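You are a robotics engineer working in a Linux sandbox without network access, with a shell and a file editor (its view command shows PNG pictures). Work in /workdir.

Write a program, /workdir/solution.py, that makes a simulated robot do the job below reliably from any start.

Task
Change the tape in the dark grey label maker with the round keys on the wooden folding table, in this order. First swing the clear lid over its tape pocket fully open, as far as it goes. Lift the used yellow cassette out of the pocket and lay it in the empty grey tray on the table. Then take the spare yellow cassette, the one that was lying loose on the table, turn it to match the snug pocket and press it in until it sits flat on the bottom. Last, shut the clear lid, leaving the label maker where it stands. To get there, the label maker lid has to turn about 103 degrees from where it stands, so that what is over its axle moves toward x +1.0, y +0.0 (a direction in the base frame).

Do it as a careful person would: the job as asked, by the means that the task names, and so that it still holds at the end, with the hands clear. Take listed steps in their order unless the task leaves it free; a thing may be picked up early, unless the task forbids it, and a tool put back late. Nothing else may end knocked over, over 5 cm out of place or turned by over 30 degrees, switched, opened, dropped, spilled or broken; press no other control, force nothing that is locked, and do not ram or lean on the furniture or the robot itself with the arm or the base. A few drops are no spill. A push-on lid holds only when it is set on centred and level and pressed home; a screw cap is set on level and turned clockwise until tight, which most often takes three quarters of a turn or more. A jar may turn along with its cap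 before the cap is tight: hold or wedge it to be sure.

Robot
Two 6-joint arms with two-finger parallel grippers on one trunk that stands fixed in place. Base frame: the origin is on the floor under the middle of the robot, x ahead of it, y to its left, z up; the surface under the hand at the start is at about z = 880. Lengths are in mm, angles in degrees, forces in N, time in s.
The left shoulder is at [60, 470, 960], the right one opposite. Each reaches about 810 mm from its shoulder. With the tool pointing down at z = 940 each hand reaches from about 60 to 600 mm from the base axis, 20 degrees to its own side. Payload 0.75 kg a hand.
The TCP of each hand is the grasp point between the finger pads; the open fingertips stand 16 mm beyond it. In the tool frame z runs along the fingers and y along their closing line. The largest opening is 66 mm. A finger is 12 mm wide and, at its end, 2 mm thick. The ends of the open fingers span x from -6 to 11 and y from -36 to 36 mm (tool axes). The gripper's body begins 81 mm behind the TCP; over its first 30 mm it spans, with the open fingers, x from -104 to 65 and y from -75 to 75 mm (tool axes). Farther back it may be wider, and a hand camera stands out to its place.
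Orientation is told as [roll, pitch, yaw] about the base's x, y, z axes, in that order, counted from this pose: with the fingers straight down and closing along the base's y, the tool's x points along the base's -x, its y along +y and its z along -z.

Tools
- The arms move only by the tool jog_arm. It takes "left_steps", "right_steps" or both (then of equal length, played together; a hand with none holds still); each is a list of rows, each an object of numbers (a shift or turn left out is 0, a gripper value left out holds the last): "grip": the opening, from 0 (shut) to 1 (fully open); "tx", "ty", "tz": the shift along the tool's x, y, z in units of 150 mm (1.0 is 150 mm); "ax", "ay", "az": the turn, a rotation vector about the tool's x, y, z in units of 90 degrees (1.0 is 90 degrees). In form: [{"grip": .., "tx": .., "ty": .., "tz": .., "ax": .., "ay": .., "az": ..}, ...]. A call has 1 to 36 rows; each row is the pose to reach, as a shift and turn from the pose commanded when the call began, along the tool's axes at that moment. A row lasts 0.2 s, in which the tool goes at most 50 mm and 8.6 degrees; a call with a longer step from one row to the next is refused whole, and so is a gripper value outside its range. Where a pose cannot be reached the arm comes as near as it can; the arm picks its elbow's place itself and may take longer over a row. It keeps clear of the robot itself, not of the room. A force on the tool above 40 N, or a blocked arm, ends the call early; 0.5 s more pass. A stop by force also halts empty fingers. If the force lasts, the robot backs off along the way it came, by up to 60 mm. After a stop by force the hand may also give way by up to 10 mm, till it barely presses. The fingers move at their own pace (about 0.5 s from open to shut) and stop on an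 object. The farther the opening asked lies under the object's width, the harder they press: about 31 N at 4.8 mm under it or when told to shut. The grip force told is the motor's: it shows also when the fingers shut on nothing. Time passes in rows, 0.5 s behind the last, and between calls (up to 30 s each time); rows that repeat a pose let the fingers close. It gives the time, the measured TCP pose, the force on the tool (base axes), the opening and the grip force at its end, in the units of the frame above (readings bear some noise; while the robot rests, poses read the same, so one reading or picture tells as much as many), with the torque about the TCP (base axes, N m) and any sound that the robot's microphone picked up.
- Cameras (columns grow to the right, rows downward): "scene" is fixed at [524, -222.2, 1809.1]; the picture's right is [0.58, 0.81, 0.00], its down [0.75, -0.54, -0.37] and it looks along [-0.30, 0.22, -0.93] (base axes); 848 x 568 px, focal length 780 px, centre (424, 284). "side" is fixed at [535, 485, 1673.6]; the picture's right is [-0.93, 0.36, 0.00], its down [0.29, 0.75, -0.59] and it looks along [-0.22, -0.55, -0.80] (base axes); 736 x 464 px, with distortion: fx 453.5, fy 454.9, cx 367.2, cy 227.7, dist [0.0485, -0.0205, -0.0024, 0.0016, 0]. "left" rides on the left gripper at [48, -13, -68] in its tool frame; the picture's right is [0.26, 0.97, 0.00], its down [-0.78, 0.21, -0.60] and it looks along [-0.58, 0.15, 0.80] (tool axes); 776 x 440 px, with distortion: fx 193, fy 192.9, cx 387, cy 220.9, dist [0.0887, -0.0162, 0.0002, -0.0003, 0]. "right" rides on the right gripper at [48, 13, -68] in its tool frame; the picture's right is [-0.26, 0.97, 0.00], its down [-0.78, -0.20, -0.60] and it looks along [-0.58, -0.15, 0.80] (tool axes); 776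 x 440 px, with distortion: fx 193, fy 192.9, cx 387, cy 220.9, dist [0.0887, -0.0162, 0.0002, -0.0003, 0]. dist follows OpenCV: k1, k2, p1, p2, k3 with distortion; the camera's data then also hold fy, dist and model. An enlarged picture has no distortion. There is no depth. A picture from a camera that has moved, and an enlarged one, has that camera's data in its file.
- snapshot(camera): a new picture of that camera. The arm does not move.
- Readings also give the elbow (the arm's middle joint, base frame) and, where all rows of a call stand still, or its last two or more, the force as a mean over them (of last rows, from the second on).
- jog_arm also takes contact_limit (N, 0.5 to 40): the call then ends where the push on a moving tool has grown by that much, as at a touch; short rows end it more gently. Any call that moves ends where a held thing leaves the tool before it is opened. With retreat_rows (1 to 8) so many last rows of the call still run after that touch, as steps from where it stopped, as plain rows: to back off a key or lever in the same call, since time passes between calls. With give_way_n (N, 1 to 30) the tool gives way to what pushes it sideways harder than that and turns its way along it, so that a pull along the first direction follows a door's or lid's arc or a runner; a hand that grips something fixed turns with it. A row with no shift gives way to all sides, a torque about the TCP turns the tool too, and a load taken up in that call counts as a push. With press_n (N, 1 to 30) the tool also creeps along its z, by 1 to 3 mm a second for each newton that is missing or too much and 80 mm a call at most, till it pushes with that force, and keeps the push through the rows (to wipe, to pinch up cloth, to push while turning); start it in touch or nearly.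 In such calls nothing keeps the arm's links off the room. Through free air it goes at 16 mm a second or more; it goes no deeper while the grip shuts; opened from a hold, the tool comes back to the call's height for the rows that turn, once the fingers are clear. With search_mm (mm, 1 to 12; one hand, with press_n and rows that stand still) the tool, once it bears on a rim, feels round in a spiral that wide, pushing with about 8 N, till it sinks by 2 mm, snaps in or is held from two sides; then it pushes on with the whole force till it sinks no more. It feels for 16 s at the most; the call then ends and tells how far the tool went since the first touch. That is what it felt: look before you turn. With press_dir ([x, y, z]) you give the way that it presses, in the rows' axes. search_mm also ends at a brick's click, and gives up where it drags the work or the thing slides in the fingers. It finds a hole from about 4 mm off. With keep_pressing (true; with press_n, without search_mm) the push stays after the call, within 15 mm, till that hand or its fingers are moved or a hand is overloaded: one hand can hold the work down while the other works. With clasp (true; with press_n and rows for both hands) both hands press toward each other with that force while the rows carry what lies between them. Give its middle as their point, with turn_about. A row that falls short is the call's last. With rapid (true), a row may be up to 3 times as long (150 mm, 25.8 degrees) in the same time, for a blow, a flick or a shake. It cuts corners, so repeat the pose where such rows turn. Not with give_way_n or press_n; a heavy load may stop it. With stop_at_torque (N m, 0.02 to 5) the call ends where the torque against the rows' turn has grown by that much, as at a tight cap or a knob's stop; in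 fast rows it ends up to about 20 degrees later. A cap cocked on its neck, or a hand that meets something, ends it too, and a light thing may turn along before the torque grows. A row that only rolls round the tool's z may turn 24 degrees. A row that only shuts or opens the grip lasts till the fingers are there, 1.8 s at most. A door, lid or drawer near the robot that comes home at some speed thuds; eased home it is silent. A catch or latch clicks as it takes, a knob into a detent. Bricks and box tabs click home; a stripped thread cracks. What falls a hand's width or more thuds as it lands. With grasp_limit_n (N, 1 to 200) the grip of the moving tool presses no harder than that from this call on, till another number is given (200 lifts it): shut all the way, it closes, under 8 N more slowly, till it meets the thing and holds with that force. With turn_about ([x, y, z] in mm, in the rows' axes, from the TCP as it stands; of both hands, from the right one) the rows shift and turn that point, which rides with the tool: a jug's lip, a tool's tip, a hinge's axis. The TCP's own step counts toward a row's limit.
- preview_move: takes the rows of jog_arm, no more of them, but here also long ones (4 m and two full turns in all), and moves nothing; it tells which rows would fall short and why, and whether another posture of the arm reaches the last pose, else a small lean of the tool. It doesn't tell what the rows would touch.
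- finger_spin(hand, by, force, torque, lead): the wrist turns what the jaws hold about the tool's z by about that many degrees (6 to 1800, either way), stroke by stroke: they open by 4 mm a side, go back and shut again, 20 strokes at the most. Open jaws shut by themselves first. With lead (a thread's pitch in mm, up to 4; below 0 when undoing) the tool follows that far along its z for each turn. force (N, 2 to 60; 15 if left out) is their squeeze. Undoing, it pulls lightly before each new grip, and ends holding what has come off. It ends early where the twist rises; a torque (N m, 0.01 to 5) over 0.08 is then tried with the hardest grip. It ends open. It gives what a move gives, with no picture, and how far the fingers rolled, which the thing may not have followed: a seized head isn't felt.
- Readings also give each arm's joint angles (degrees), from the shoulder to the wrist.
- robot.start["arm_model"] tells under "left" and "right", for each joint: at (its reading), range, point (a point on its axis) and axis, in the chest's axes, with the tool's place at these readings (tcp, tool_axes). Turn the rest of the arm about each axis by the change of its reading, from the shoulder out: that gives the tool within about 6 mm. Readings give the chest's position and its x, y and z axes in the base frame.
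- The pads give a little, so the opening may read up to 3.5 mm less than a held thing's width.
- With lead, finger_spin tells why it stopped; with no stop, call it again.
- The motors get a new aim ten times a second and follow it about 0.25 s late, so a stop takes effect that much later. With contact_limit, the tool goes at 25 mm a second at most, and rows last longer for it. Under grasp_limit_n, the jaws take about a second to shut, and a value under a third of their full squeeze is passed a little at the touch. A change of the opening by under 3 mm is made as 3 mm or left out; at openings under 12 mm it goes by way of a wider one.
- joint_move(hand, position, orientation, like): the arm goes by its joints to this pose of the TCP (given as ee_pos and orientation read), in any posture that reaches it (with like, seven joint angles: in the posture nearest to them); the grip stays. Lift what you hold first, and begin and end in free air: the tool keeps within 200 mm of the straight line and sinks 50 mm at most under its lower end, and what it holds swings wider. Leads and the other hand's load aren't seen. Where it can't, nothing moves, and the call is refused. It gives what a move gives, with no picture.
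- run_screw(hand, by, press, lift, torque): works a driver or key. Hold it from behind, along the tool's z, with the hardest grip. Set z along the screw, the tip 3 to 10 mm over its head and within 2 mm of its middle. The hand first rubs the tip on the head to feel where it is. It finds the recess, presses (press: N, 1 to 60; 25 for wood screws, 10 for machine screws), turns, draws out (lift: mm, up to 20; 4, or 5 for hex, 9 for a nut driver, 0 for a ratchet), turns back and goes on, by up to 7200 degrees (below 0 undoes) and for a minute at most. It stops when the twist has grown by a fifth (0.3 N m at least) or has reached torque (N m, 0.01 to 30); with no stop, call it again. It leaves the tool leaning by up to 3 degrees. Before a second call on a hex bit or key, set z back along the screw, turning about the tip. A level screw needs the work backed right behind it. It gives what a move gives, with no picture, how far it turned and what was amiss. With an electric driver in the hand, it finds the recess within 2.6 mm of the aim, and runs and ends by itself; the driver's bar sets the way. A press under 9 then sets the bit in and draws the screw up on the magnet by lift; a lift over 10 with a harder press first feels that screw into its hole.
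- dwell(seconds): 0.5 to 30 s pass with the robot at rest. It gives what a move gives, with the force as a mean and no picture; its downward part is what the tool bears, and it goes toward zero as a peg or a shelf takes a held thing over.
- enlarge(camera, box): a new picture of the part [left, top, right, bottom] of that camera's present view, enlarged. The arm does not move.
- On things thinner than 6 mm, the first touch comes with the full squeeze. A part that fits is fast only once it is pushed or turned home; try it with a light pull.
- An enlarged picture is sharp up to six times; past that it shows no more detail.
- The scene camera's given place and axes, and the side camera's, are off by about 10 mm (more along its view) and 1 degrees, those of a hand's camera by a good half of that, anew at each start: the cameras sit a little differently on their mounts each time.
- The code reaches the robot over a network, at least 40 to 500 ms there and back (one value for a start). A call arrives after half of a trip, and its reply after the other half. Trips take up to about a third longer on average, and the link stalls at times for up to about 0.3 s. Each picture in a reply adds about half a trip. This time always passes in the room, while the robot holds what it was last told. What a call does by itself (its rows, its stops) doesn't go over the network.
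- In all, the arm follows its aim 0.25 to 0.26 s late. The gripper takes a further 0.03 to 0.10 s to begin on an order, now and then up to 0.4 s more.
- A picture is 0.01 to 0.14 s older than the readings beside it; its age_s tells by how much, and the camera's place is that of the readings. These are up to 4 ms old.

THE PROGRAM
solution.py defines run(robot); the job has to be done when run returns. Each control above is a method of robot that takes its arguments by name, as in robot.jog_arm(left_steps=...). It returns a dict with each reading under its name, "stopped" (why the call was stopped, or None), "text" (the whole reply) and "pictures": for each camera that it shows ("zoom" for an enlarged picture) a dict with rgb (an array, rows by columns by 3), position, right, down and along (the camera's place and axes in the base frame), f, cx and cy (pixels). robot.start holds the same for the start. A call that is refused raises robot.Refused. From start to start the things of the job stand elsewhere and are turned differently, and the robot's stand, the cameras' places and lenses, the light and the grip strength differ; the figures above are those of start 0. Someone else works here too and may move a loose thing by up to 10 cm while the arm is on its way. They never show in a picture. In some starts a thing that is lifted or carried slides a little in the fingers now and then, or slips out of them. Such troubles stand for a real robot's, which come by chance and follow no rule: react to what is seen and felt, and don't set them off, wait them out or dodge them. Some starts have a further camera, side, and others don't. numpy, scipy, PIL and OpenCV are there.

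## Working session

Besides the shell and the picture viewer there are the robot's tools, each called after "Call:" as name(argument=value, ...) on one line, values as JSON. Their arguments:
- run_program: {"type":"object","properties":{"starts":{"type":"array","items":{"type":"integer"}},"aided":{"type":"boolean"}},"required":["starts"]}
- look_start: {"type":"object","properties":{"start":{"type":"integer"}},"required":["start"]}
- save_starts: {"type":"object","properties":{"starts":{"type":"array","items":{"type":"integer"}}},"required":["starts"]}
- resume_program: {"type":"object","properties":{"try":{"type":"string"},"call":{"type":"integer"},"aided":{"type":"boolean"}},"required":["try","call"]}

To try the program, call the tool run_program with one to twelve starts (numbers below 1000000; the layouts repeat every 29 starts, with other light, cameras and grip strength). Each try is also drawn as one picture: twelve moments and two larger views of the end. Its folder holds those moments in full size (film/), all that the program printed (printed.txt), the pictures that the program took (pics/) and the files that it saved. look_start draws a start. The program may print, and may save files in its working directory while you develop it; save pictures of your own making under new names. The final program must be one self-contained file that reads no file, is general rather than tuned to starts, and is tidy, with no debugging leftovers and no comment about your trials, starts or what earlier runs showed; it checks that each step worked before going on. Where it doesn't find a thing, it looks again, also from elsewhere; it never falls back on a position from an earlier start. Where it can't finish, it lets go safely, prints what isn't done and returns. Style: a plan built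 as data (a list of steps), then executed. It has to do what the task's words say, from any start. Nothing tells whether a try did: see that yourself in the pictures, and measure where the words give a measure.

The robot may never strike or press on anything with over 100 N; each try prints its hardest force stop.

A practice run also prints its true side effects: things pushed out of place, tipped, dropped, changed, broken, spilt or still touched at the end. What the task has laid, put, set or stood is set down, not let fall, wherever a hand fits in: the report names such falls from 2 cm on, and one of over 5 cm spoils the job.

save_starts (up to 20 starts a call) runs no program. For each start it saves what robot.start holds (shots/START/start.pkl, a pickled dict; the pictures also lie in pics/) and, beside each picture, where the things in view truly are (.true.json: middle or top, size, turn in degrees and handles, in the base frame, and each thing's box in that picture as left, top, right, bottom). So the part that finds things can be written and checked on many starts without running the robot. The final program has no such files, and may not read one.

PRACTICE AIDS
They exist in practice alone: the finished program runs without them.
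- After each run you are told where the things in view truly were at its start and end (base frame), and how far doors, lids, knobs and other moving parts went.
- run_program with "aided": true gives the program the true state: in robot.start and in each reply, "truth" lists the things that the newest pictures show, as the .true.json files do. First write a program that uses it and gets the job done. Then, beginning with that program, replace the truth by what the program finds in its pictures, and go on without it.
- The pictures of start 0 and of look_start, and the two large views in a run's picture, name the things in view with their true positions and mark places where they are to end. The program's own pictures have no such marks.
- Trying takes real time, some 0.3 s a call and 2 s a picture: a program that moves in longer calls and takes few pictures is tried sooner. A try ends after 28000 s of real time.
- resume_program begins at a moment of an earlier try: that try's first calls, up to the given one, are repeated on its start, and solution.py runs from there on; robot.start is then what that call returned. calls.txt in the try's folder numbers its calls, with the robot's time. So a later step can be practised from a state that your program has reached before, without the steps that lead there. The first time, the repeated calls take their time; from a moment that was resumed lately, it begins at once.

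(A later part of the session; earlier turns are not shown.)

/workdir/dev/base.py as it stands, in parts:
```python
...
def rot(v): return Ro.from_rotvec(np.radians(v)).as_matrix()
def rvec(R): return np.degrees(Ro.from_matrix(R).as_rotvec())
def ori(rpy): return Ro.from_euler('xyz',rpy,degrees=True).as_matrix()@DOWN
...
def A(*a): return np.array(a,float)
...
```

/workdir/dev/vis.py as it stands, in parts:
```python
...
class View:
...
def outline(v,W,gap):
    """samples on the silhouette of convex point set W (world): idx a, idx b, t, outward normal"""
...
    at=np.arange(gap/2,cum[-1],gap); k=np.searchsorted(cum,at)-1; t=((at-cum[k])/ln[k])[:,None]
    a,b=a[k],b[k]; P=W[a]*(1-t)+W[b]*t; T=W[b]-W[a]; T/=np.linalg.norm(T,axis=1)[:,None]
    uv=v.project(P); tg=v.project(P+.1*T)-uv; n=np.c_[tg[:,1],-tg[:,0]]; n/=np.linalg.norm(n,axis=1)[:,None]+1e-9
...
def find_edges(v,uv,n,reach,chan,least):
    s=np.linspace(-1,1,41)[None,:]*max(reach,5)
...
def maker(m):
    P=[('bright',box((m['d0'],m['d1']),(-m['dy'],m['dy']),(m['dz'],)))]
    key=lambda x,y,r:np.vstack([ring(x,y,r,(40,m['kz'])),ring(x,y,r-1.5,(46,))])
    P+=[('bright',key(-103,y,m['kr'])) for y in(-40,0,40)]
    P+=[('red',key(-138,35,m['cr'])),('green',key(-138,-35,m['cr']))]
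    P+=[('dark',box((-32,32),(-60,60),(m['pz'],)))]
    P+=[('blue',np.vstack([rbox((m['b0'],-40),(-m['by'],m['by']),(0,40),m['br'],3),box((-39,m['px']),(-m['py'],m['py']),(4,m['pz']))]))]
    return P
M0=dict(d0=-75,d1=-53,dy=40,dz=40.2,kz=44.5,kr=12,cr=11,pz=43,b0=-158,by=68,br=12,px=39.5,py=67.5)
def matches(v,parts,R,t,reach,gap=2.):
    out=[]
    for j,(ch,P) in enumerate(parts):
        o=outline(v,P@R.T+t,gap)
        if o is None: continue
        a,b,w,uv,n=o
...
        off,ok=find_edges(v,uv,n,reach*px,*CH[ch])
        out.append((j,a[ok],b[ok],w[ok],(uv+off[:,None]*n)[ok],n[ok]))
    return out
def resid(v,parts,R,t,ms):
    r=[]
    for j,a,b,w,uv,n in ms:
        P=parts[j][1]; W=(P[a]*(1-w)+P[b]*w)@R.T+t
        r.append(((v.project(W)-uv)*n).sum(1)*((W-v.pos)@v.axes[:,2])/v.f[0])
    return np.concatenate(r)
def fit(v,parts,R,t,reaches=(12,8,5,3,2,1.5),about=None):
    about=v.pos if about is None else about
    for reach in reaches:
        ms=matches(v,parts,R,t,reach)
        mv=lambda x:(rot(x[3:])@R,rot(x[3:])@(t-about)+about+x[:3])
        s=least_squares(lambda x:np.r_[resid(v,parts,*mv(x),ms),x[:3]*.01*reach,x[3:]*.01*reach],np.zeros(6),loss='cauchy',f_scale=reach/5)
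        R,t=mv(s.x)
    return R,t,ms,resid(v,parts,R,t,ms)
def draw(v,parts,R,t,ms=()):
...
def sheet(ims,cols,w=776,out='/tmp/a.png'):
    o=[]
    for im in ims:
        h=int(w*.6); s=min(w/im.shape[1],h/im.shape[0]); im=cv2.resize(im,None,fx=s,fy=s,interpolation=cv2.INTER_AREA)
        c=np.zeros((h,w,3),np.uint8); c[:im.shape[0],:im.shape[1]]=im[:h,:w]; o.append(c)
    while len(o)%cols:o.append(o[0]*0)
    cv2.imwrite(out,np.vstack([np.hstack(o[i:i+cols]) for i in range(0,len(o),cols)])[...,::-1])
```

Call:
run_program(starts=[1,7,9,10,13,16], aided=true)

```text
start 1: the program ran to its end; ended at 66 s after 42 calls; force stops 0; side effects: none; picture: runs/006_start1/film.png
truly, at the start (base frame, mm): label maker lid middle [458.0, 50.0, 925.0], turned to -0.0 degrees (shut 0.0, open 105.0); label tape cassette middle [460.0, 50.0, 905.0], turned -90.0 degrees; odds and ends tray middle [319.0, -237.0, 895.0], turned 149.0 degrees; spare tape cassette middle [317.0, 235.0, 889.0], turned 39.0 degrees; label maker tape bay top [460.0, 50.0, 896.0], turned -90.0 degrees; label maker power key middle [322.0, 85.0, 923.0], slid to -0.0 (shut 0.0, open 4.0); label maker socks key middle [357.0, 90.0, 923.0], slid to -0.0 (shut 0.0, open 4.0); label maker print key middle [322.0, 15.0, 923.0], slid to -0.0 (shut 0.0, open 4.0); label maker towels key middle [357.0, 50.0, 923.0], slid to -0.0 (shut 0.0, open 4.0); label maker sheets key middle [357.0, 10.0, 923.0], slid to -0.0 (shut 0.0, open 4.0); label maker middle [400.0, 10.0, 900.0], turned -90.0 degrees; stain brush middle [520.0, 240.0, 897.0], turned -80.0 degrees; sponge middle [520.0, 370.0, 896.0]; label maker cord middle [610.0, 62.0, 890.0]; kitchen scale tare button middle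 [514.0, -385.0, 899.0], slid to -0.0 (shut 0.0, open 2.0)
truly, at the end (base frame, mm): label maker lid middle [458.0, 50.0, 925.0], turned to -0.0 degrees (shut 0.0, open 105.0); label tape cassette middle [460.0, 50.0, 905.0], turned -90.0 degrees; odds and ends tray middle [319.0, -237.0, 895.0], turned 149.0 degrees; spare tape cassette middle [317.0, 235.0, 889.0], turned 39.0 degrees; label maker tape bay top [460.0, 50.0, 896.0], turned -90.0 degrees; yellow dishcloth middle [343.0, -452.0, 881.0], its own corners [[249.0, -358.0, 881.0], [236.0, -526.0, 881.0], [432.0, -542.0, 883.0], [446.0, -375.0, 881.0]], 100% lying open; kitchen scale tare button middle [514.0, -385.0, 899.0], slid to -0.0 (shut 0.0, open 2.0); sponge middle [520.0, 370.0, 896.0]; stain brush middle [520.0, 240.0, 897.0], turned -80.0 degrees; label maker socks key middle [357.0, 90.0, 923.0], slid to -0.0 (shut 0.0, open 4.0); label maker power key middle [322.0, 85.0, 923.0], slid to -0.0 (shut 0.0, open 4.0); label maker towels key middle [357.0, 50.0, 923.0], slid to -0.0 (shut 0.0, open 4.0); kitchen scale middle [600.0, -330.0, 889.0], turned -90.0 degrees; label maker middle [400.0, 10.0, 900.0], turned -90.0 degrees; label maker print key middle [322.0, 15.0, 923.0], slid to -0.0 (shut 0.0, open 4.0); label maker sheets key middle [357.0, 10.0, 923.0], slid to -0.0 (shut 0.0, open 4.0)
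truly, parts that move: label maker lid turns from 0 (shut) to 105 (open) degrees: -0 at the start, -0 to -0 on the way, -0 at the end; label maker power key slides from 0 (shut) to 4 (open) mm: -0 at the start, -0 to -0 on the way, -0 at the end; label maker socks key slides from 0 (shut) to 4 (open) mm: -0 at the start, -0 to -0 on the way, -0 at the end; label maker print key slides from 0 (shut) to 4 (open) mm: -0 at the start, -0 to -0 on the way, -0 at the end; label maker towels key slides from 0 (shut) to 4 (open) mm: -0 at the start, -0 to -0 on the way, -0 at the end; label maker sheets key slides from 0 (shut) to 4 (open) mm: -0 at the start, -0 to -0 on the way, -0 at the end; kitchen scale tare button slides from 0 (shut) to 2 (open) mm: -0 at the start, -0 to -0 on the way, -0 at the end

start 7: the program ran to its end; ended at 65 s after 46 calls; force stops 0; side effects: none; picture: runs/006_start7/film.png
truly, at the start (base frame, mm): label maker lid middle [458.0, 0.0, 925.0], turned to -0.0 degrees (shut 0.0, open 105.0); label tape cassette middle [460.0, 0.0, 905.0], turned -90.0 degrees; odds and ends tray middle [367.0, -318.0, 895.0], turned 10.0 degrees; spare tape cassette middle [433.0, 282.0, 889.0], turned 104.0 degrees; label maker tape bay top [460.0, 0.0, 896.0], turned -90.0 degrees; label maker power key middle [322.0, 35.0, 923.0], slid to -0.0 (shut 0.0, open 4.0); label maker print key middle [322.0, -35.0, 923.0], slid to -0.0 (shut 0.0, open 4.0); label maker socks key middle [357.0, 40.0, 923.0], slid to -0.0 (shut 0.0, open 4.0); label maker sheets key middle [357.0, -40.0, 923.0], slid to -0.0 (shut 0.0, open 4.0); label maker towels key middle [357.0, 0.0, 923.0], slid to -0.0 (shut 0.0, open 4.0); label maker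 middle [400.0, -40.0, 900.0], turned -90.0 degrees; stain brush middle [520.0, 190.0, 897.0], turned -80.0 degrees; sponge middle [520.0, 320.0, 896.0]; label maker cord middle [610.0, 12.0, 890.0]; label maker plug middle [640.0, 125.0, 894.0], turned 0.0 degrees; brass door key middle [635.0, 195.0, 881.0], turned -70.0 degrees
truly, at the end (base frame, mm): label maker lid middle [458.0, 0.0, 925.0], turned to -0.0 degrees (shut 0.0, open 105.0); label tape cassette middle [460.0, 0.0, 905.0], turned -90.0 degrees; odds and ends tray middle [367.0, -318.0, 895.0], turned 10.0 degrees; spare tape cassette middle [433.0, 282.0, 889.0], turned 104.0 degrees; label maker tape bay top [460.0, 0.0, 896.0], turned -90.0 degrees; yellow dishcloth middle [343.0, -502.0, 881.0], its own corners [[249.0, -408.0, 881.0], [236.0, -576.0, 881.0], [432.0, -592.0, 883.0], [446.0, -425.0, 881.0]], 100% lying open; sponge middle [520.0, 320.0, 896.0]; kitchen scale tare button middle [514.0, -435.0, 899.0], slid to -0.0 (shut 0.0, open 2.0); stain brush middle [520.0, 190.0, 897.0], turned -80.0 degrees; kitchen scale middle [600.0, -380.0, 889.0], turned -90.0 degrees; label maker sheets key middle [357.0, -40.0, 923.0], slid to -0.0 (shut 0.0, open 4.0); label maker socks key middle [357.0, 40.0, 923.0], slid to -0.0 (shut 0.0, open 4.0); label maker print key middle [322.0, -35.0, 923.0], slid to -0.0 (shut 0.0, open 4.0); label maker power key middle [322.0, 35.0, 923.0], slid to -0.0 (shut 0.0, open 4.0); dosing cup middle [630.0, 360.0, 910.0], turned -90.0 degrees; teal baby washcloth middle [549.0, 527.0, 883.0], its own corners [[477.0, 599.0, 884.0], [479.0, 461.0, 883.0], [616.0, 458.0, 885.0], [615.0, 596.0, 883.0]], 100% lying open
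truly, parts that move: label maker lid turns from 0 (shut) to 105 (open) degrees: -0 at the start, -0 to -0 on the way, -0 at the end; label maker power key slides from 0 (shut) to 4 (open) mm: -0 at the start, -0 to -0 on the way, -0 at the end; label maker print key slides from 0 (shut) to 4 (open) mm: -0 at the start, -0 to -0 on the way, -0 at the end; label maker socks key slides from 0 (shut) to 4 (open) mm: -0 at the start, -0 to -0 on the way, -0 at the end; label maker sheets key slides from 0 (shut) to 4 (open) mm: -0 at the start, -0 to -0 on the way, -0 at the end; label maker towels key slides from 0 (shut) to 4 (open) mm: -0 at the start, -0 to -0 on the way, -0 at the end; kitchen scale tare button slides from 0 (shut) to 2 (open) mm: -0 at the start, -0 to -0 on the way, -0 at the end

start 9: the program ran to its end; ended at 66 s after 42 calls; force stops 0; side effects: none; picture: runs/006_start9/film.png
truly, at the start (base frame, mm): label maker lid middle [458.0, -50.0, 925.0], turned to -0.0 degrees (shut 0.0, open 105.0); label tape cassette middle [460.0, -50.0, 905.0], turned -90.0 degrees; odds and ends tray middle [326.0, -333.0, 895.0], turned 82.0 degrees; spare tape cassette middle [412.0, 154.0, 889.0], turned -120.0 degrees; label maker tape bay top [460.0, -50.0, 896.0], turned -90.0 degrees; label maker print key middle [322.0, -85.0, 923.0], slid to -0.0 (shut 0.0, open 4.0); label maker sheets key middle [357.0, -90.0, 923.0], slid to -0.0 (shut 0.0, open 4.0); label maker power key middle [322.0, -15.0, 923.0], slid to -0.0 (shut 0.0, open 4.0); label maker socks key middle [357.0, -10.0, 923.0], slid to -0.0 (shut 0.0, open 4.0); label maker towels key middle [357.0, -50.0, 923.0], slid to -0.0 (shut 0.0, open 4.0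); label maker middle [400.0, -90.0, 900.0], turned -90.0 degrees; stain brush middle [520.0, 140.0, 897.0], turned -80.0 degrees; sponge middle [520.0, 270.0, 896.0]; label maker cord middle [610.0, -38.0, 890.0]; label maker plug middle [640.0, 75.0, 894.0], turned 0.0 degrees; brass door key middle [635.0, 145.0, 881.0], turned -70.0 degrees
truly, at the end (base frame, mm): label maker lid middle [458.0, -50.0, 925.0], turned to -0.0 degrees (shut 0.0, open 105.0); label tape cassette middle [460.0, -50.0, 905.0], turned -90.0 degrees; odds and ends tray middle [326.0, -333.0, 895.0], turned 82.0 degrees; spare tape cassette middle [412.0, 154.0, 889.0], turned -120.0 degrees; label maker tape bay top [460.0, -50.0, 896.0], turned -90.0 degrees; sponge middle [520.0, 270.0, 896.0]; label maker sheets key middle [357.0, -90.0, 923.0], slid to -0.0 (shut 0.0, open 4.0); label maker print key middle [322.0, -85.0, 923.0], slid to -0.0 (shut 0.0, open 4.0); yellow dishcloth middle [343.0, -552.0, 881.0], its own corners [[249.0, -458.0, 881.0], [236.0, -626.0, 881.0], [432.0, -642.0, 883.0], [446.0, -475.0, 881.0]], 100% lying open; kitchen scale tare button middle [514.0, -485.0, 899.0], slid to -0.0 (shut 0.0, open 2.0); label maker towels key middle [357.0, -50.0, 923.0], slid to -0.0 (shut 0.0, open 4.0); stain brush middle [520.0, 140.0, 897.0], turned -80.0 degrees; label maker middle [400.0, -90.0, 900.0], turned -90.0 degrees; teal baby washcloth middle [549.0, 477.0, 883.0], its own corners [[477.0, 549.0, 884.0], [479.0, 411.0, 883.0], [616.0, 408.0, 885.0], [615.0, 546.0, 883.0]], 100% lying open; kitchen scale middle [600.0, -430.0, 889.0], turned -90.0 degrees; label maker power key middle [322.0, -15.0, 923.0], slid to -0.0 (shut 0.0, open 4.0)
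truly, parts that move: label maker lid turns from 0 (shut) to 105 (open) degrees: -0 at the start, -0 to -0 on the way, -0 at the end; label maker print key slides from 0 (shut) to 4 (open) mm: -0 at the start, -0 to -0 on the way, -0 at the end; label maker sheets key slides from 0 (shut) to 4 (open) mm: -0 at the start, -0 to -0 on the way, -0 at the end; label maker power key slides from 0 (shut) to 4 (open) mm: -0 at the start, -0 to -0 on the way, -0 at the end; label maker socks key slides from 0 (shut) to 4 (open) mm: -0 at the start, -0 to -0 on the way, -0 at the end; label maker towels key slides from 0 (shut) to 4 (open) mm: -0 at the start, -0 to -0 on the way, -0 at the end; kitchen scale tare button slides from 0 (shut) to 2 (open) mm: -0 at the start, -0 to -0 on the way, -0 at the end

start 10: the program ran to its end; ended at 68 s after 40 calls; force stops 0; side effects: none; picture: runs/006_start10/film.png
truly, at the start (base frame, mm): label maker lid middle [508.0, 50.0, 925.0], turned to -0.0 degrees (shut 0.0, open 105.0); label tape cassette middle [510.0, 50.0, 905.0], turned -90.0 degrees; odds and ends tray middle [380.0, -226.0, 895.0], turned -13.0 degrees; spare tape cassette middle [436.0, 317.0, 889.0], turned 70.0 degrees; label maker tape bay top [510.0, 50.0, 896.0], turned -90.0 degrees; label maker print key middle [372.0, 15.0, 923.0], slid to -0.0 (shut 0.0, open 4.0); label maker sheets key middle [407.0, 10.0, 923.0], slid to -0.0 (shut 0.0, open 4.0); label maker power key middle [372.0, 85.0, 923.0], slid to -0.0 (shut 0.0, open 4.0); label maker socks key middle [407.0, 90.0, 923.0], slid to -0.0 (shut 0.0, open 4.0); label maker towels key middle [407.0, 50.0, 923.0], slid to -0.0 (shut 0.0, open 4.0); label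 maker middle [450.0, 10.0, 900.0], turned -90.0 degrees; stain brush middle [570.0, 240.0, 897.0], turned -80.0 degrees; sponge middle [570.0, 370.0, 896.0]; sock drawer middle [497.0, -180.0, 750.0], slid to -0.0 (shut 0.0, open 336.0); yellow dishcloth middle [393.0, -452.0, 881.0], its own corners [[299.0, -358.0, 881.0], [286.0, -526.0, 881.0], [482.0, -542.0, 883.0], [496.0, -375.0, 881.0]], 100% lying open; stain kit drawer middle [497.0, 260.0, 750.0], slid to 0.0 (shut 0.0, open 336.0)
truly, at the end (base frame, mm): label maker lid middle [508.0, 50.0, 925.0], turned to -0.0 degrees (shut 0.0, open 105.0); label tape cassette middle [510.0, 50.0, 905.0], turned -90.0 degrees; odds and ends tray middle [380.0, -226.0, 895.0], turned -13.0 degrees; spare tape cassette middle [436.0, 317.0, 889.0], turned 70.0 degrees; label maker tape bay top [510.0, 50.0, 896.0], turned -90.0 degrees; yellow dishcloth middle [393.0, -452.0, 881.0], its own corners [[299.0, -358.0, 881.0], [286.0, -526.0, 881.0], [482.0, -542.0, 883.0], [496.0, -375.0, 881.0]], 100% lying open; label maker power key middle [372.0, 85.0, 923.0], slid to -0.0 (shut 0.0, open 4.0); label maker socks key middle [407.0, 90.0, 923.0], slid to -0.0 (shut 0.0, open 4.0); sponge middle [570.0, 370.0, 896.0]; kitchen scale tare button middle [564.0, -385.0, 899.0], slid to -0.0 (shut 0.0, open 2.0); stain brush middle [570.0, 240.0, 897.0], turned -80.0 degrees; label maker towels key middle [407.0, 50.0, 923.0], slid to -0.0 (shut 0.0, open 4.0); label maker middle [450.0, 10.0, 900.0], turned -90.0 degrees; label maker print key middle [372.0, 15.0, 923.0], slid to -0.0 (shut 0.0, open 4.0); label maker sheets key middle [407.0, 10.0, 923.0], slid to -0.0 (shut 0.0, open 4.0); kitchen scale middle [650.0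, -330.0, 889.0], turned -90.0 degrees
truly, parts that move: label maker lid turns from 0 (shut) to 105 (open) degrees: -0 at the start, -0 to -0 on the way, -0 at the end; label maker print key slides from 0 (shut) to 4 (open) mm: -0 at the start, -0 to -0 on the way, -0 at the end; label maker sheets key slides from 0 (shut) to 4 (open) mm: -0 at the start, -0 to -0 on the way, -0 at the end; label maker power key slides from 0 (shut) to 4 (open) mm: -0 at the start, -0 to -0 on the way, -0 at the end; label maker socks key slides from 0 (shut) to 4 (open) mm: -0 at the start, -0 to -0 on the way, -0 at the end; label maker towels key slides from 0 (shut) to 4 (open) mm: -0 at the start, -0 to -0 on the way, -0 at the end; sock drawer slides from 0 (shut) to 336 (open) mm: -0 at the start, -0 to -0 on the way, -0 at the end; stain kit drawer slides from 0 (shut) to 336 (open) mm: 0 at the start, 0 to 0 on the way, 0 at the end

start 13: the program ran to its end; ended at 74 s after 42 calls; force stops 0; side effects: none; picture: runs/006_start13/film.png
truly, at the start (base frame, mm): label maker lid middle [458.0, 50.0, 925.0], turned to -0.0 degrees (shut 0.0, open 105.0); label tape cassette middle [460.0, 50.0, 905.0], turned -90.0 degrees; odds and ends tray middle [308.0, -197.0, 895.0], turned -10.0 degrees; spare tape cassette middle [427.0, 195.0, 889.0], turned 3.0 degrees; label maker tape bay top [460.0, 50.0, 896.0], turned -90.0 degrees; label maker power key middle [322.0, 85.0, 923.0], slid to -0.0 (shut 0.0, open 4.0); label maker socks key middle [357.0, 90.0, 923.0], slid to -0.0 (shut 0.0, open 4.0); label maker print key middle [322.0, 15.0, 923.0], slid to -0.0 (shut 0.0, open 4.0); label maker sheets key middle [357.0, 10.0, 923.0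], slid to -0.0 (shut 0.0, open 4.0); label maker towels key middle [357.0, 50.0, 923.0], slid to -0.0 (shut 0.0, open 4.0); label maker middle [400.0, 10.0, 900.0], turned -90.0 degrees; stain brush middle [520.0, 240.0, 897.0], turned -80.0 degrees; sponge middle [520.0, 370.0, 896.0]; label maker cord middle [610.0, 62.0, 890.0]; label maker plug middle [640.0, 175.0, 894.0], turned 0.0 degrees; brass door key middle [635.0, 245.0, 881.0], turned -70.0 degrees
truly, at the end (base frame, mm): label maker lid middle [458.0, 50.0, 925.0], turned to -0.0 degrees (shut 0.0, open 105.0); label tape cassette middle [460.0, 50.0, 905.0], turned -90.0 degrees; odds and ends tray middle [308.0, -197.0, 895.0], turned -10.0 degrees; spare tape cassette middle [427.0, 195.0, 889.0], turned 3.0 degrees; label maker tape bay top [460.0, 50.0, 896.0], turned -90.0 degrees; yellow dishcloth middle [343.0, -452.0, 881.0], its own corners [[249.0, -358.0, 881.0], [236.0, -526.0, 881.0], [432.0, -542.0, 883.0], [446.0, -375.0, 881.0]], 100% lying open; kitchen scale tare button middle [514.0, -385.0, 899.0], slid to -0.0 (shut 0.0, open 2.0); sponge middle [520.0, 370.0, 896.0]; stain brush middle [520.0, 240.0, 897.0], turned -80.0 degrees; label maker socks key middle [357.0, 90.0, 923.0], slid to -0.0 (shut 0.0, open 4.0); label maker power key middle [322.0, 85.0, 923.0], slid to -0.0 (shut 0.0, open 4.0); label maker towels key middle [357.0, 50.0, 923.0], slid to -0.0 (shut 0.0, open 4.0); kitchen scale middle [600.0, -330.0, 889.0], turned -90.0 degrees; label maker middle [400.0, 10.0, 900.0], turned -90.0 degrees; label maker print key middle [322.0, 15.0, 923.0], slid to -0.0 (shut 0.0, open 4.0); label maker sheets key middle [357.0, 10.0, 923.0], slid to -0.0 (shut 0.0,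 open 4.0)
truly, parts that move: label maker lid turns from 0 (shut) to 105 (open) degrees: -0 at the start, -0 to -0 on the way, -0 at the end; label maker power key slides from 0 (shut) to 4 (open) mm: -0 at the start, -0 to -0 on the way, -0 at the end; label maker socks key slides from 0 (shut) to 4 (open) mm: -0 at the start, -0 to -0 on the way, -0 at the end; label maker print key slides from 0 (shut) to 4 (open) mm: -0 at the start, -0 to -0 on the way, -0 at the end; label maker sheets key slides from 0 (shut) to 4 (open) mm: -0 at the start, -0 to -0 on the way, -0 at the end; label maker towels key slides from 0 (shut) to 4 (open) mm: -0 at the start, -0 to -0 on the way, -0 at the end; kitchen scale tare button slides from 0 (shut) to 2 (open) mm: -0 at the start, -0 to -0 on the way, -0 at the end

start 16: the program ran to its end; ended at 66 s after 38 calls; force stops 0; side effects: none; picture: runs/006_start16/film.png
truly, at the start (base frame, mm): label maker lid middle [508.0, 0.0, 925.0], turned to -0.0 degrees (shut 0.0, open 105.0); label tape cassette middle [510.0, 0.0, 905.0], turned -90.0 degrees; odds and ends tray middle [414.0, -286.0, 895.0], turned -88.0 degrees; spare tape cassette middle [357.0, 153.0, 889.0], turned 148.0 degrees; label maker tape bay top [510.0, 0.0, 896.0], turned -90.0 degrees; label maker power key middle [372.0, 35.0, 923.0], slid to -0.0 (shut 0.0, open 4.0); label maker print key middle [372.0, -35.0, 923.0], slid to -0.0 (shut 0.0, open 4.0); label maker socks key middle [407.0, 40.0, 923.0], slid to -0.0 (shut 0.0, open 4.0); label maker sheets key middle [407.0, -40.0, 923.0], slid to -0.0 (shut 0.0, open 4.0); label maker towels key middle [407.0, 0.0, 923.0], slid to -0.0 (shut 0.0, open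 4.0); label maker middle [450.0, -40.0, 900.0], turned -90.0 degrees; stain brush middle [570.0, 190.0, 897.0], turned -80.0 degrees; sponge middle [570.0, 320.0, 896.0]
truly, at the end (base frame, mm): label maker lid middle [508.0, 0.0, 925.0], turned to -0.0 degrees (shut 0.0, open 105.0); label tape cassette middle [510.0, 0.0, 905.0], turned -90.0 degrees; odds and ends tray middle [414.0, -286.0, 895.0], turned -88.0 degrees; spare tape cassette middle [357.0, 153.0, 889.0], turned 148.0 degrees; label maker tape bay top [510.0, 0.0, 896.0], turned -90.0 degrees; yellow dishcloth middle [393.0, -502.0, 881.0], its own corners [[299.0, -408.0, 881.0], [286.0, -576.0, 881.0], [482.0, -592.0, 883.0], [496.0, -425.0, 881.0]], 100% lying open; sponge middle [570.0, 320.0, 896.0]; kitchen scale tare button middle [564.0, -435.0, 899.0], slid to -0.0 (shut 0.0, open 2.0); stain brush middle [570.0, 190.0, 897.0], turned -80.0 degrees; label maker power key middle [372.0, 35.0, 923.0], slid to -0.0 (shut 0.0, open 4.0); label maker print key middle [372.0, -35.0, 923.0], slid to -0.0 (shut 0.0, open 4.0); label maker socks key middle [407.0, 40.0, 923.0], slid to -0.0 (shut 0.0, open 4.0); label maker sheets key middle [407.0, -40.0, 923.0], slid to -0.0 (shut 0.0, open 4.0); label maker towels key middle [407.0, 0.0, 923.0], slid to -0.0 (shut 0.0, open 4.0); kitchen scale middle [650.0, -380.0, 889.0], turned -90.0 degrees; label maker middle [450.0, -40.0, 900.0], turned -90.0 degrees
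truly, parts that move: label maker lid turns from 0 (shut) to 105 (open) degrees: -0 at the start, -0 to -0 on the way, -0 at the end; label maker power key slides from 0 (shut) to 4 (open) mm: -0 at the start, -0 to -0 on the way, -0 at the end; label maker print key slides from 0 (shut) to 4 (open) mm: -0 at the start, -0 to -0 on the way, -0 at the end; label maker socks key slides from 0 (shut) to 4 (open) mm: -0 at the start, -0 to -0 on the way, -0 at the end; label maker sheets key slides from 0 (shut) to 4 (open) mm: -0 at the start, -0 to -0 on the way, -0 at the end; label maker towels key slides from 0 (shut) to 4 (open) mm: -0 at the start, -0 to -0 on the way, -0 at the end; kitchen scale tare button slides from 0 (shut) to 2 (open) mm: -0 at the start, -0 to -0 on the way, -0 at the end
```

```bash
cd /workdir/dev
python3 - <<'E'
import re
s=open('vis.py').read()
old=s[s.index("    d=(W-v.pos)@v.axes\n    if d[:,2].min()<4"):s.index("    at=np.arange(gap/2")]
new='''    d=W-v.pos; c=d.mean(0)/np.linalg.norm(d.mean(0))
    if d[:,2].max()<-8 and -d[:,2].max()>(d@c).min(): c=A(0,0,-1)
    if (d@c).min()<3: return None
    u=np.cross(c,np.eye(3)[np.argmin(abs(c))]); u/=np.linalg.norm(u)
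    xy=np.c_[d@u,d@np.cross(c,u)]/(d@c)[:,None]
    a=cv2.convexHull(np.float32(xy*1000),returnPoints=False).ravel(); b=np.roll(a,-1)
    seen=np.cross(d[a],d[b]); ln=np.linalg.norm(seen,axis=1)/np.linalg.norm(d[a]+d[b],axis=1)*2; cum=np.r_[0,np.cumsum(ln)]
'''
s=s.replace(old,new)
s=s.replace("    return a,b,t,uv,n\n","    k=((P-v.pos)@v.axes[:,2]>10)&(uv>0).all(1)&(uv<v.rgb.shape[1::-1]).all(1)\n    return (a[k],b[k],t[k],uv[k],n[k]) if k.any() else None\n")
s=s.replace("px=v.f[0]/np.linalg.norm(P.mean(0)@R.T+t-v.pos)","px=v.f[0]/np.median(((P[a]*(1-w)+P[b]*w)@R.T+t-v.pos)@v.axes[:,2])")
open('vis.py','w').write(s)
E
cat > m3.py <<'E'
from vis import *
import glob
F=[]
for f in ['../runs/003_start0/log.pkl']+sorted(glob.glob('../runs/006_*/log.pkl')):
    for i,l in enumerate(pickle.load(open(f,'rb'))):
        if not l['tag'].startswith(('look:','lookz')): continue
        h=l['tag'].split(':')[1]
        v=View(l['pics']['zoom']); B=np.array(l['T']['label maker tape bay']['top'])-[0,0,16]
        R,t,ms,r=fit(v,maker(M0),np.eye(3),B,reaches=(20,16,12,8,5,3,2,1.5))
        F.append([v,R,t,f[8:-8],h,l,B])
M=dict(M0); keys=list(M)
for it in range(4):
    H=0;g=0; P0=maker(M); PD=[maker({**M,k:M[k]+.05}) for k in keys]
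    for e in F:
        v=e[0]; R,t,ms,r=fit(v,P0,e[1],e[2],reaches=(2,1.5)); e[1],e[2]=R,t
        if (abs(r)<.4).sum()<200: continue
        Jm=np.array([(resid(v,P,R,t,ms)-r)/.05 for P in PD]).T
        Jp=np.array([(resid(v,P0,rot(x[3:])@R,t+x[:3],ms)-r)/.01 for x in np.eye(6)*.01]).T
        w=1/np.sqrt(1+(r/.3)**2); Jm*=w[:,None]; Jp*=w[:,None]
        Jm-=Jp@np.linalg.lstsq(Jp,Jm,rcond=None)[0]; H=H+Jm.T@Jm; g=g+Jm.T@(r*w)
    dx=-np.linalg.solve(H+np.eye(len(keys)),g)*1.4
    M={k:round(float(M[k]+d),2) for k,d in zip(keys,dx)}
print(M)
out=[]
for e in F:
    v,R,t,f,h,l,B=e; R,t,ms,r=fit(v,maker(M),R,t,reaches=(2,1.5)); p=np.array(l['read'][h+'_ee_pos'])
    out.append((f,h,l['read'],R,t,B,(abs(r)<.4).sum(),l['pics']['zoom']))
    if f[-2:] in('t0','t7','13'): print(f[4:],h[0],p,l['read'][h+'_orientation'],'dR',rvec(R.T),'dp',R.T@(p-t)+B-p,(abs(r)<.4).sum(),np.round(np.median(abs(r)),2))
pickle.dump(out,open('looks.pkl','wb'))
E
time python3 m3.py
```

```text
{'d0': -75.94, 'd1': -53.81, 'dy': 40.08, 'dz': 40.56, 'kz': 44.55, 'kr': 11.64, 'cr': 10.54, 'pz': 40.19, 'b0': -159.09, 'by': 69.22, 'br': 11.45, 'px': 39.41, 'py': 67.38}
start0 l [ 368.4  102.5 1025.6] [0.1, 0.2, -0.2] dR [ 1.4 -1.3 -0.5] dp [-3.2 -2.7  1.4] 594 0.12
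start0 l [400.8 127.3 988.7] [0.6, -8.8, -19.9] dR [ 1.5 -1.2 -1. ] dp [-4.7 -0.9  1.1] 431 0.12
start0 l [ 401.5   97.9 1010.6] [0.9, -29.4, -0.6] dR [ 1.3 -1.5 -0.9] dp [-4.1 -4.7  1.4] 406 0.11
start0 l [418.6  98.6 996.9] [-0.7, -30.3, 0.1] dR [ 1.3 -1.5 -1. ] dp [-4.1 -4.6  1.6] 368 0.1
start0 l [429.5  98.9 977.7] [-0.7, -30.3, 0.1] dR [ 1.3 -1.4 -1.1] dp [-4.4 -4.8  1.6] 364 0.09
start0 l [438.6 169.9 977.9] [-1.0, -18.8, -59.7] dR [ 1.9 -0.7 -1.4] dp [-4.9  3.5 -1.2] 316 0.14
start0 l [428.  140.9 991. ] [-0.2, -30.2, -90.0] dR [ 2.  -0.7 -1.5] dp [-4.   5.7 -4. ] 427 0.1
start0 l [ 379.7  161.5 1021.9] [-0.4, -10.0, 30.1] dR [ 1.4 -1.3 -0.9] dp [-0.7 -4.6  2.1] 436 0.12
start13 l [ 329.1   93.3 1031.8] [0.2, -10.0, -29.6] dR [-1.3  1.4  1.9] dp [-6.7  0.4  1.2] 509 0.18
start13 l [ 389.8   52.9 1031.9] [-0.1, -30.0, 0.1] dR [-1.3  1.5  2. ] dp [-5.3 -0.5 -2. ] 462 0.11
start13 l [ 414.5   47.9 1007.1] [-0.7, -32.1, 0.1] dR [-1.4  1.5  2.2] dp [-4.5 -0.3 -2.2] 389 0.1
start13 l [430.8 118.2 992.2] [-34.5, 0.9, 0.0] dR [-1.8  1.5  1.7] dp [-1.4 -0.5  6.7] 398 0.11
start13 l [422.1 109.7 987.1] [-1.7, -33.9, -78.7] dR [-1.7  1.5  1.9] dp [-1.8  3.3  3.5] 414 0.13
start13 r [ 329.9    8.5 1032. ] [0.0, -10.2, 29.8] dR [-0.5 -1.7 -3.5] dp [11.   6.6 -9.7] 513 0.15
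start13 r [430.9 -19.  984.6] [33.8, 1.4, 0.2] dR [-1.6  0.5 -1.8] dp [  6.8   8.  -15.3] 331 0.08
start13 r [421.9  -9.7 984.9] [1.4, -33.8, 78.8] dR [-2.2  0.1 -2. ] dp [ 2.4 16.3 -8.6] 380 0.09
start7 l [ 328.8   43.6 1033.8] [-0.4, -10.1, -29.6] dR [-1.2 -0.4 -0.6] dp [-1.7  0.9 -2. ] 498 0.19
start7 l [ 389.4    2.1 1033. ] [-0.5, -29.9, 0.2] dR [-0.7 -0.2 -0.9] dp [-4.   1.3 -1.4] 437 0.11
start7 l [ 412.8    1.9 1005.8] [-0.7, -31.9, 0.3] dR [-0.8 -0.2 -0.9] dp [-3.7  1.5 -1.2] 382 0.12
start7 l [432.1  68.1 987.4] [-34.3, 1.1, 0.3] dR [-1.2 -1.1 -0.1] dp [-1.5  1.5 -3. ] 374 0.13
start7 l [422.9  61.  986.8] [-1.5, -34.0, -78.9] dR [-0.7 -1.  -0. ] dp [ 3.5 -2.   0.6] 393 0.17
start7 r [ 327.6  -44.2 1034. ] [0.5, -10.2, 29.7] dR [-2.9 -3.8 -2.2] dp [ 1.5 -1.8  2.2] 492 0.15
start7 r [ 388.7   -3.  1033.2] [0.3, -30.0, -0.1] dR [-1.5 -4.2 -2.4] dp [-3.9  1.9  5.6] 405 0.09
start7 r [ 413.    -0.7 1009.3] [0.9, -31.8, -0.5] dR [-1.7 -4.1 -2.2] dp [-3.8  2.7  5.8] 338 0.13
start7 r [432.4 -67.5 983.7] [33.9, 1.3, -0.2] dR [-4.3 -0.8 -0.1] dp [-5.9 -1.9 -7.5] 355 0.09
start7 r [422.2 -60.8 985.5] [1.7, -33.8, 78.9] dR [-4.1 -1.2 -0.2] dp [-0.6 -1.4 -6.2] 374 0.11
real	0m24.298s
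user	0m25.739s
sys	0m0.552s
```

```bash
cd /workdir/dev
cat > m4.py <<'E'
from vis import *
import glob
def fingers(m,w):
    P=np.array([[m['xa'],m['y0'],16],[m['xb'],m['y0'],16],[m['xa'],m['t0'],16],[m['xb'],m['t0'],16],
      [m['xa1'],m['y1'],-24],[m['xb1'],m['y1'],-24],[m['xa1'],m['t1'],-24],[m['xb1'],m['t1'],-24]])
    return [('dark',(P+[0,w/2,0])*[1,s,1]) for s in(-1,1)]
N=dict(xa=9,xb=-3,y0=0,t0=1.5,xa1=18,xb1=-14,y1=0,t1=13)
G={}
for f in sorted(glob.glob('../runs/006_*/log.pkl')):
    for l in pickle.load(open(f,'rb')):
        if l['tag'].startswith('fing'):
            h=l['tag'].split(':')[1]; v=View(l['pics']['zoom']); p=np.array(l['read'][h+'_ee_pos']); R=ori(l['read'][h+'_orientation'])
            v.pos=R.T@(v.pos-p); v.axes=R.T@v.axes
            G.setdefault((f[12:-8],h),dict(v=[],R=np.eye(3),t=np.zeros(3)))['v'].append((v,l['read'][h+'_width']))
keys=list(N)
for it,reach in enumerate([8,8,6,6,4,4,3,2,1.5,1,1,1]):
    H=np.eye(len(keys))*1e-3;g=0
    for k,e in G.items():
        for rep in range(2):
            ms=[matches(v,fingers(N,w),e['R'],e['t'],reach,gap=.7) for v,w in e['v']]
            ms=[[(j,a[q],b[q],w[q],uv[q],n[q]) for j,a,b,w,uv,n in m for q in [(a<4)|(b<4)]] for m in ms]
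            x0=np.r_[e['t'],rvec(e['R'])]
            cam=e['v'][0][0].pos
            def res(x,M=N):
                R=rot(x[3:]); return np.r_[np.concatenate([resid(v,fingers(M,w),R,x[:3],m) for (v,w),m in zip(e['v'],ms)]),x[:3]*.1,x[3:]*1.]
            s=least_squares(res,x0,loss='soft_l1',f_scale=reach/6); e['t'],e['R']=s.x[:3],rot(s.x[3:])
        r=res(s.x); e['r']=r; e['ms']=ms
        Jm=np.array([(res(s.x,{**N,q:N[q]+.02})-r)/.02 for q in keys]).T; Jp=np.array([(res(s.x+x)-r)/.01 for x in np.eye(6)*.01]).T
        w=1/np.sqrt(1+(r/(reach/6))**2); w[-6:]=1; Jm*=w[:,None]; Jp*=w[:,None]
        Jm-=Jp@np.linalg.lstsq(Jp,Jm,rcond=None)[0]; H=H+Jm.T@Jm; g=g+Jm.T@(r*w)
    N={k:round(float(N[k]-d),2) for k,d in zip(keys,np.linalg.solve(H,g))}
print(N); ims=[]
for k,e in G.items():
    print(k,e['t'],rvec(e['R']),len(e['r']),np.round(np.median(abs(e['r'])),3))
    for (v,w),m in zip(e['v'],e['ms']): ims.append(draw(v,fingers(N,w),e['R'],e['t'],m))
print(np.mean([e['t'] for e in G.values()],0))
pickle.dump({k:(e['R'],e['t']) for k,e in G.items()},open('eye.pkl','wb'))
sheet([ims[i] for i in(0,1,6,7)],2,640)
E
time python3 m4.py
```

```text
{'xa': 8.65, 'xb': -1.34, 'y0': -0.03, 't0': 1.65, 'xa1': 16.61, 'xb1': -15.56, 'y1': 3.86, 't1': 19.43}
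('start1', 'left') [ 5.4 -1.5 -0.2] [ 0.5  0.3 -0.2] 430 0.031
('start1', 'right') [-1.5 -0.4 -4.3] [ 0.1 -0.6  0.5] 379 0.02
('start10', 'left') [ 1.9 -0.8  0.9] [ 0.6  0.4 -0.1] 436 0.023
('start10', 'right') [ 1.3  1.4 -0.5] [-0.3  0.6 -0.3] 405 0.027
('start13', 'left') [-3.   2.1  2.3] [0.2 0.1 0.1] 434 0.026
('start13', 'right') [  8.6   1.2 -10. ] [ 0.2 -0.8 -0.5] 350 0.038
('start16', 'left') [ 4.1 -2.6  5.4] [ 0.4 -0.1  0.4] 436 0.047
('start16', 'right') [  2.6   2.1 -10.6] [-0.1 -0.1 -0.2] 374 0.026
('start7', 'left') [-0.5 -4.6 -1.2] [-0.1 -0.3  0.6] 422 0.046
('start7', 'right') [-3.4  3.1  5.4] [-0.3 -0.1 -0.2] 386 0.02
('start9', 'left') [-6.3 -3.  -3.4] [0.5 0.3 0.4] 423 0.024
('start9', 'right') [-9.1  2.7  5.8] [-0.1  0.2  0.6] 394 0.022
[ 0.  -0.  -0.9]
real	0m5.069s
user	0m5.059s
sys	0m0.182s
```

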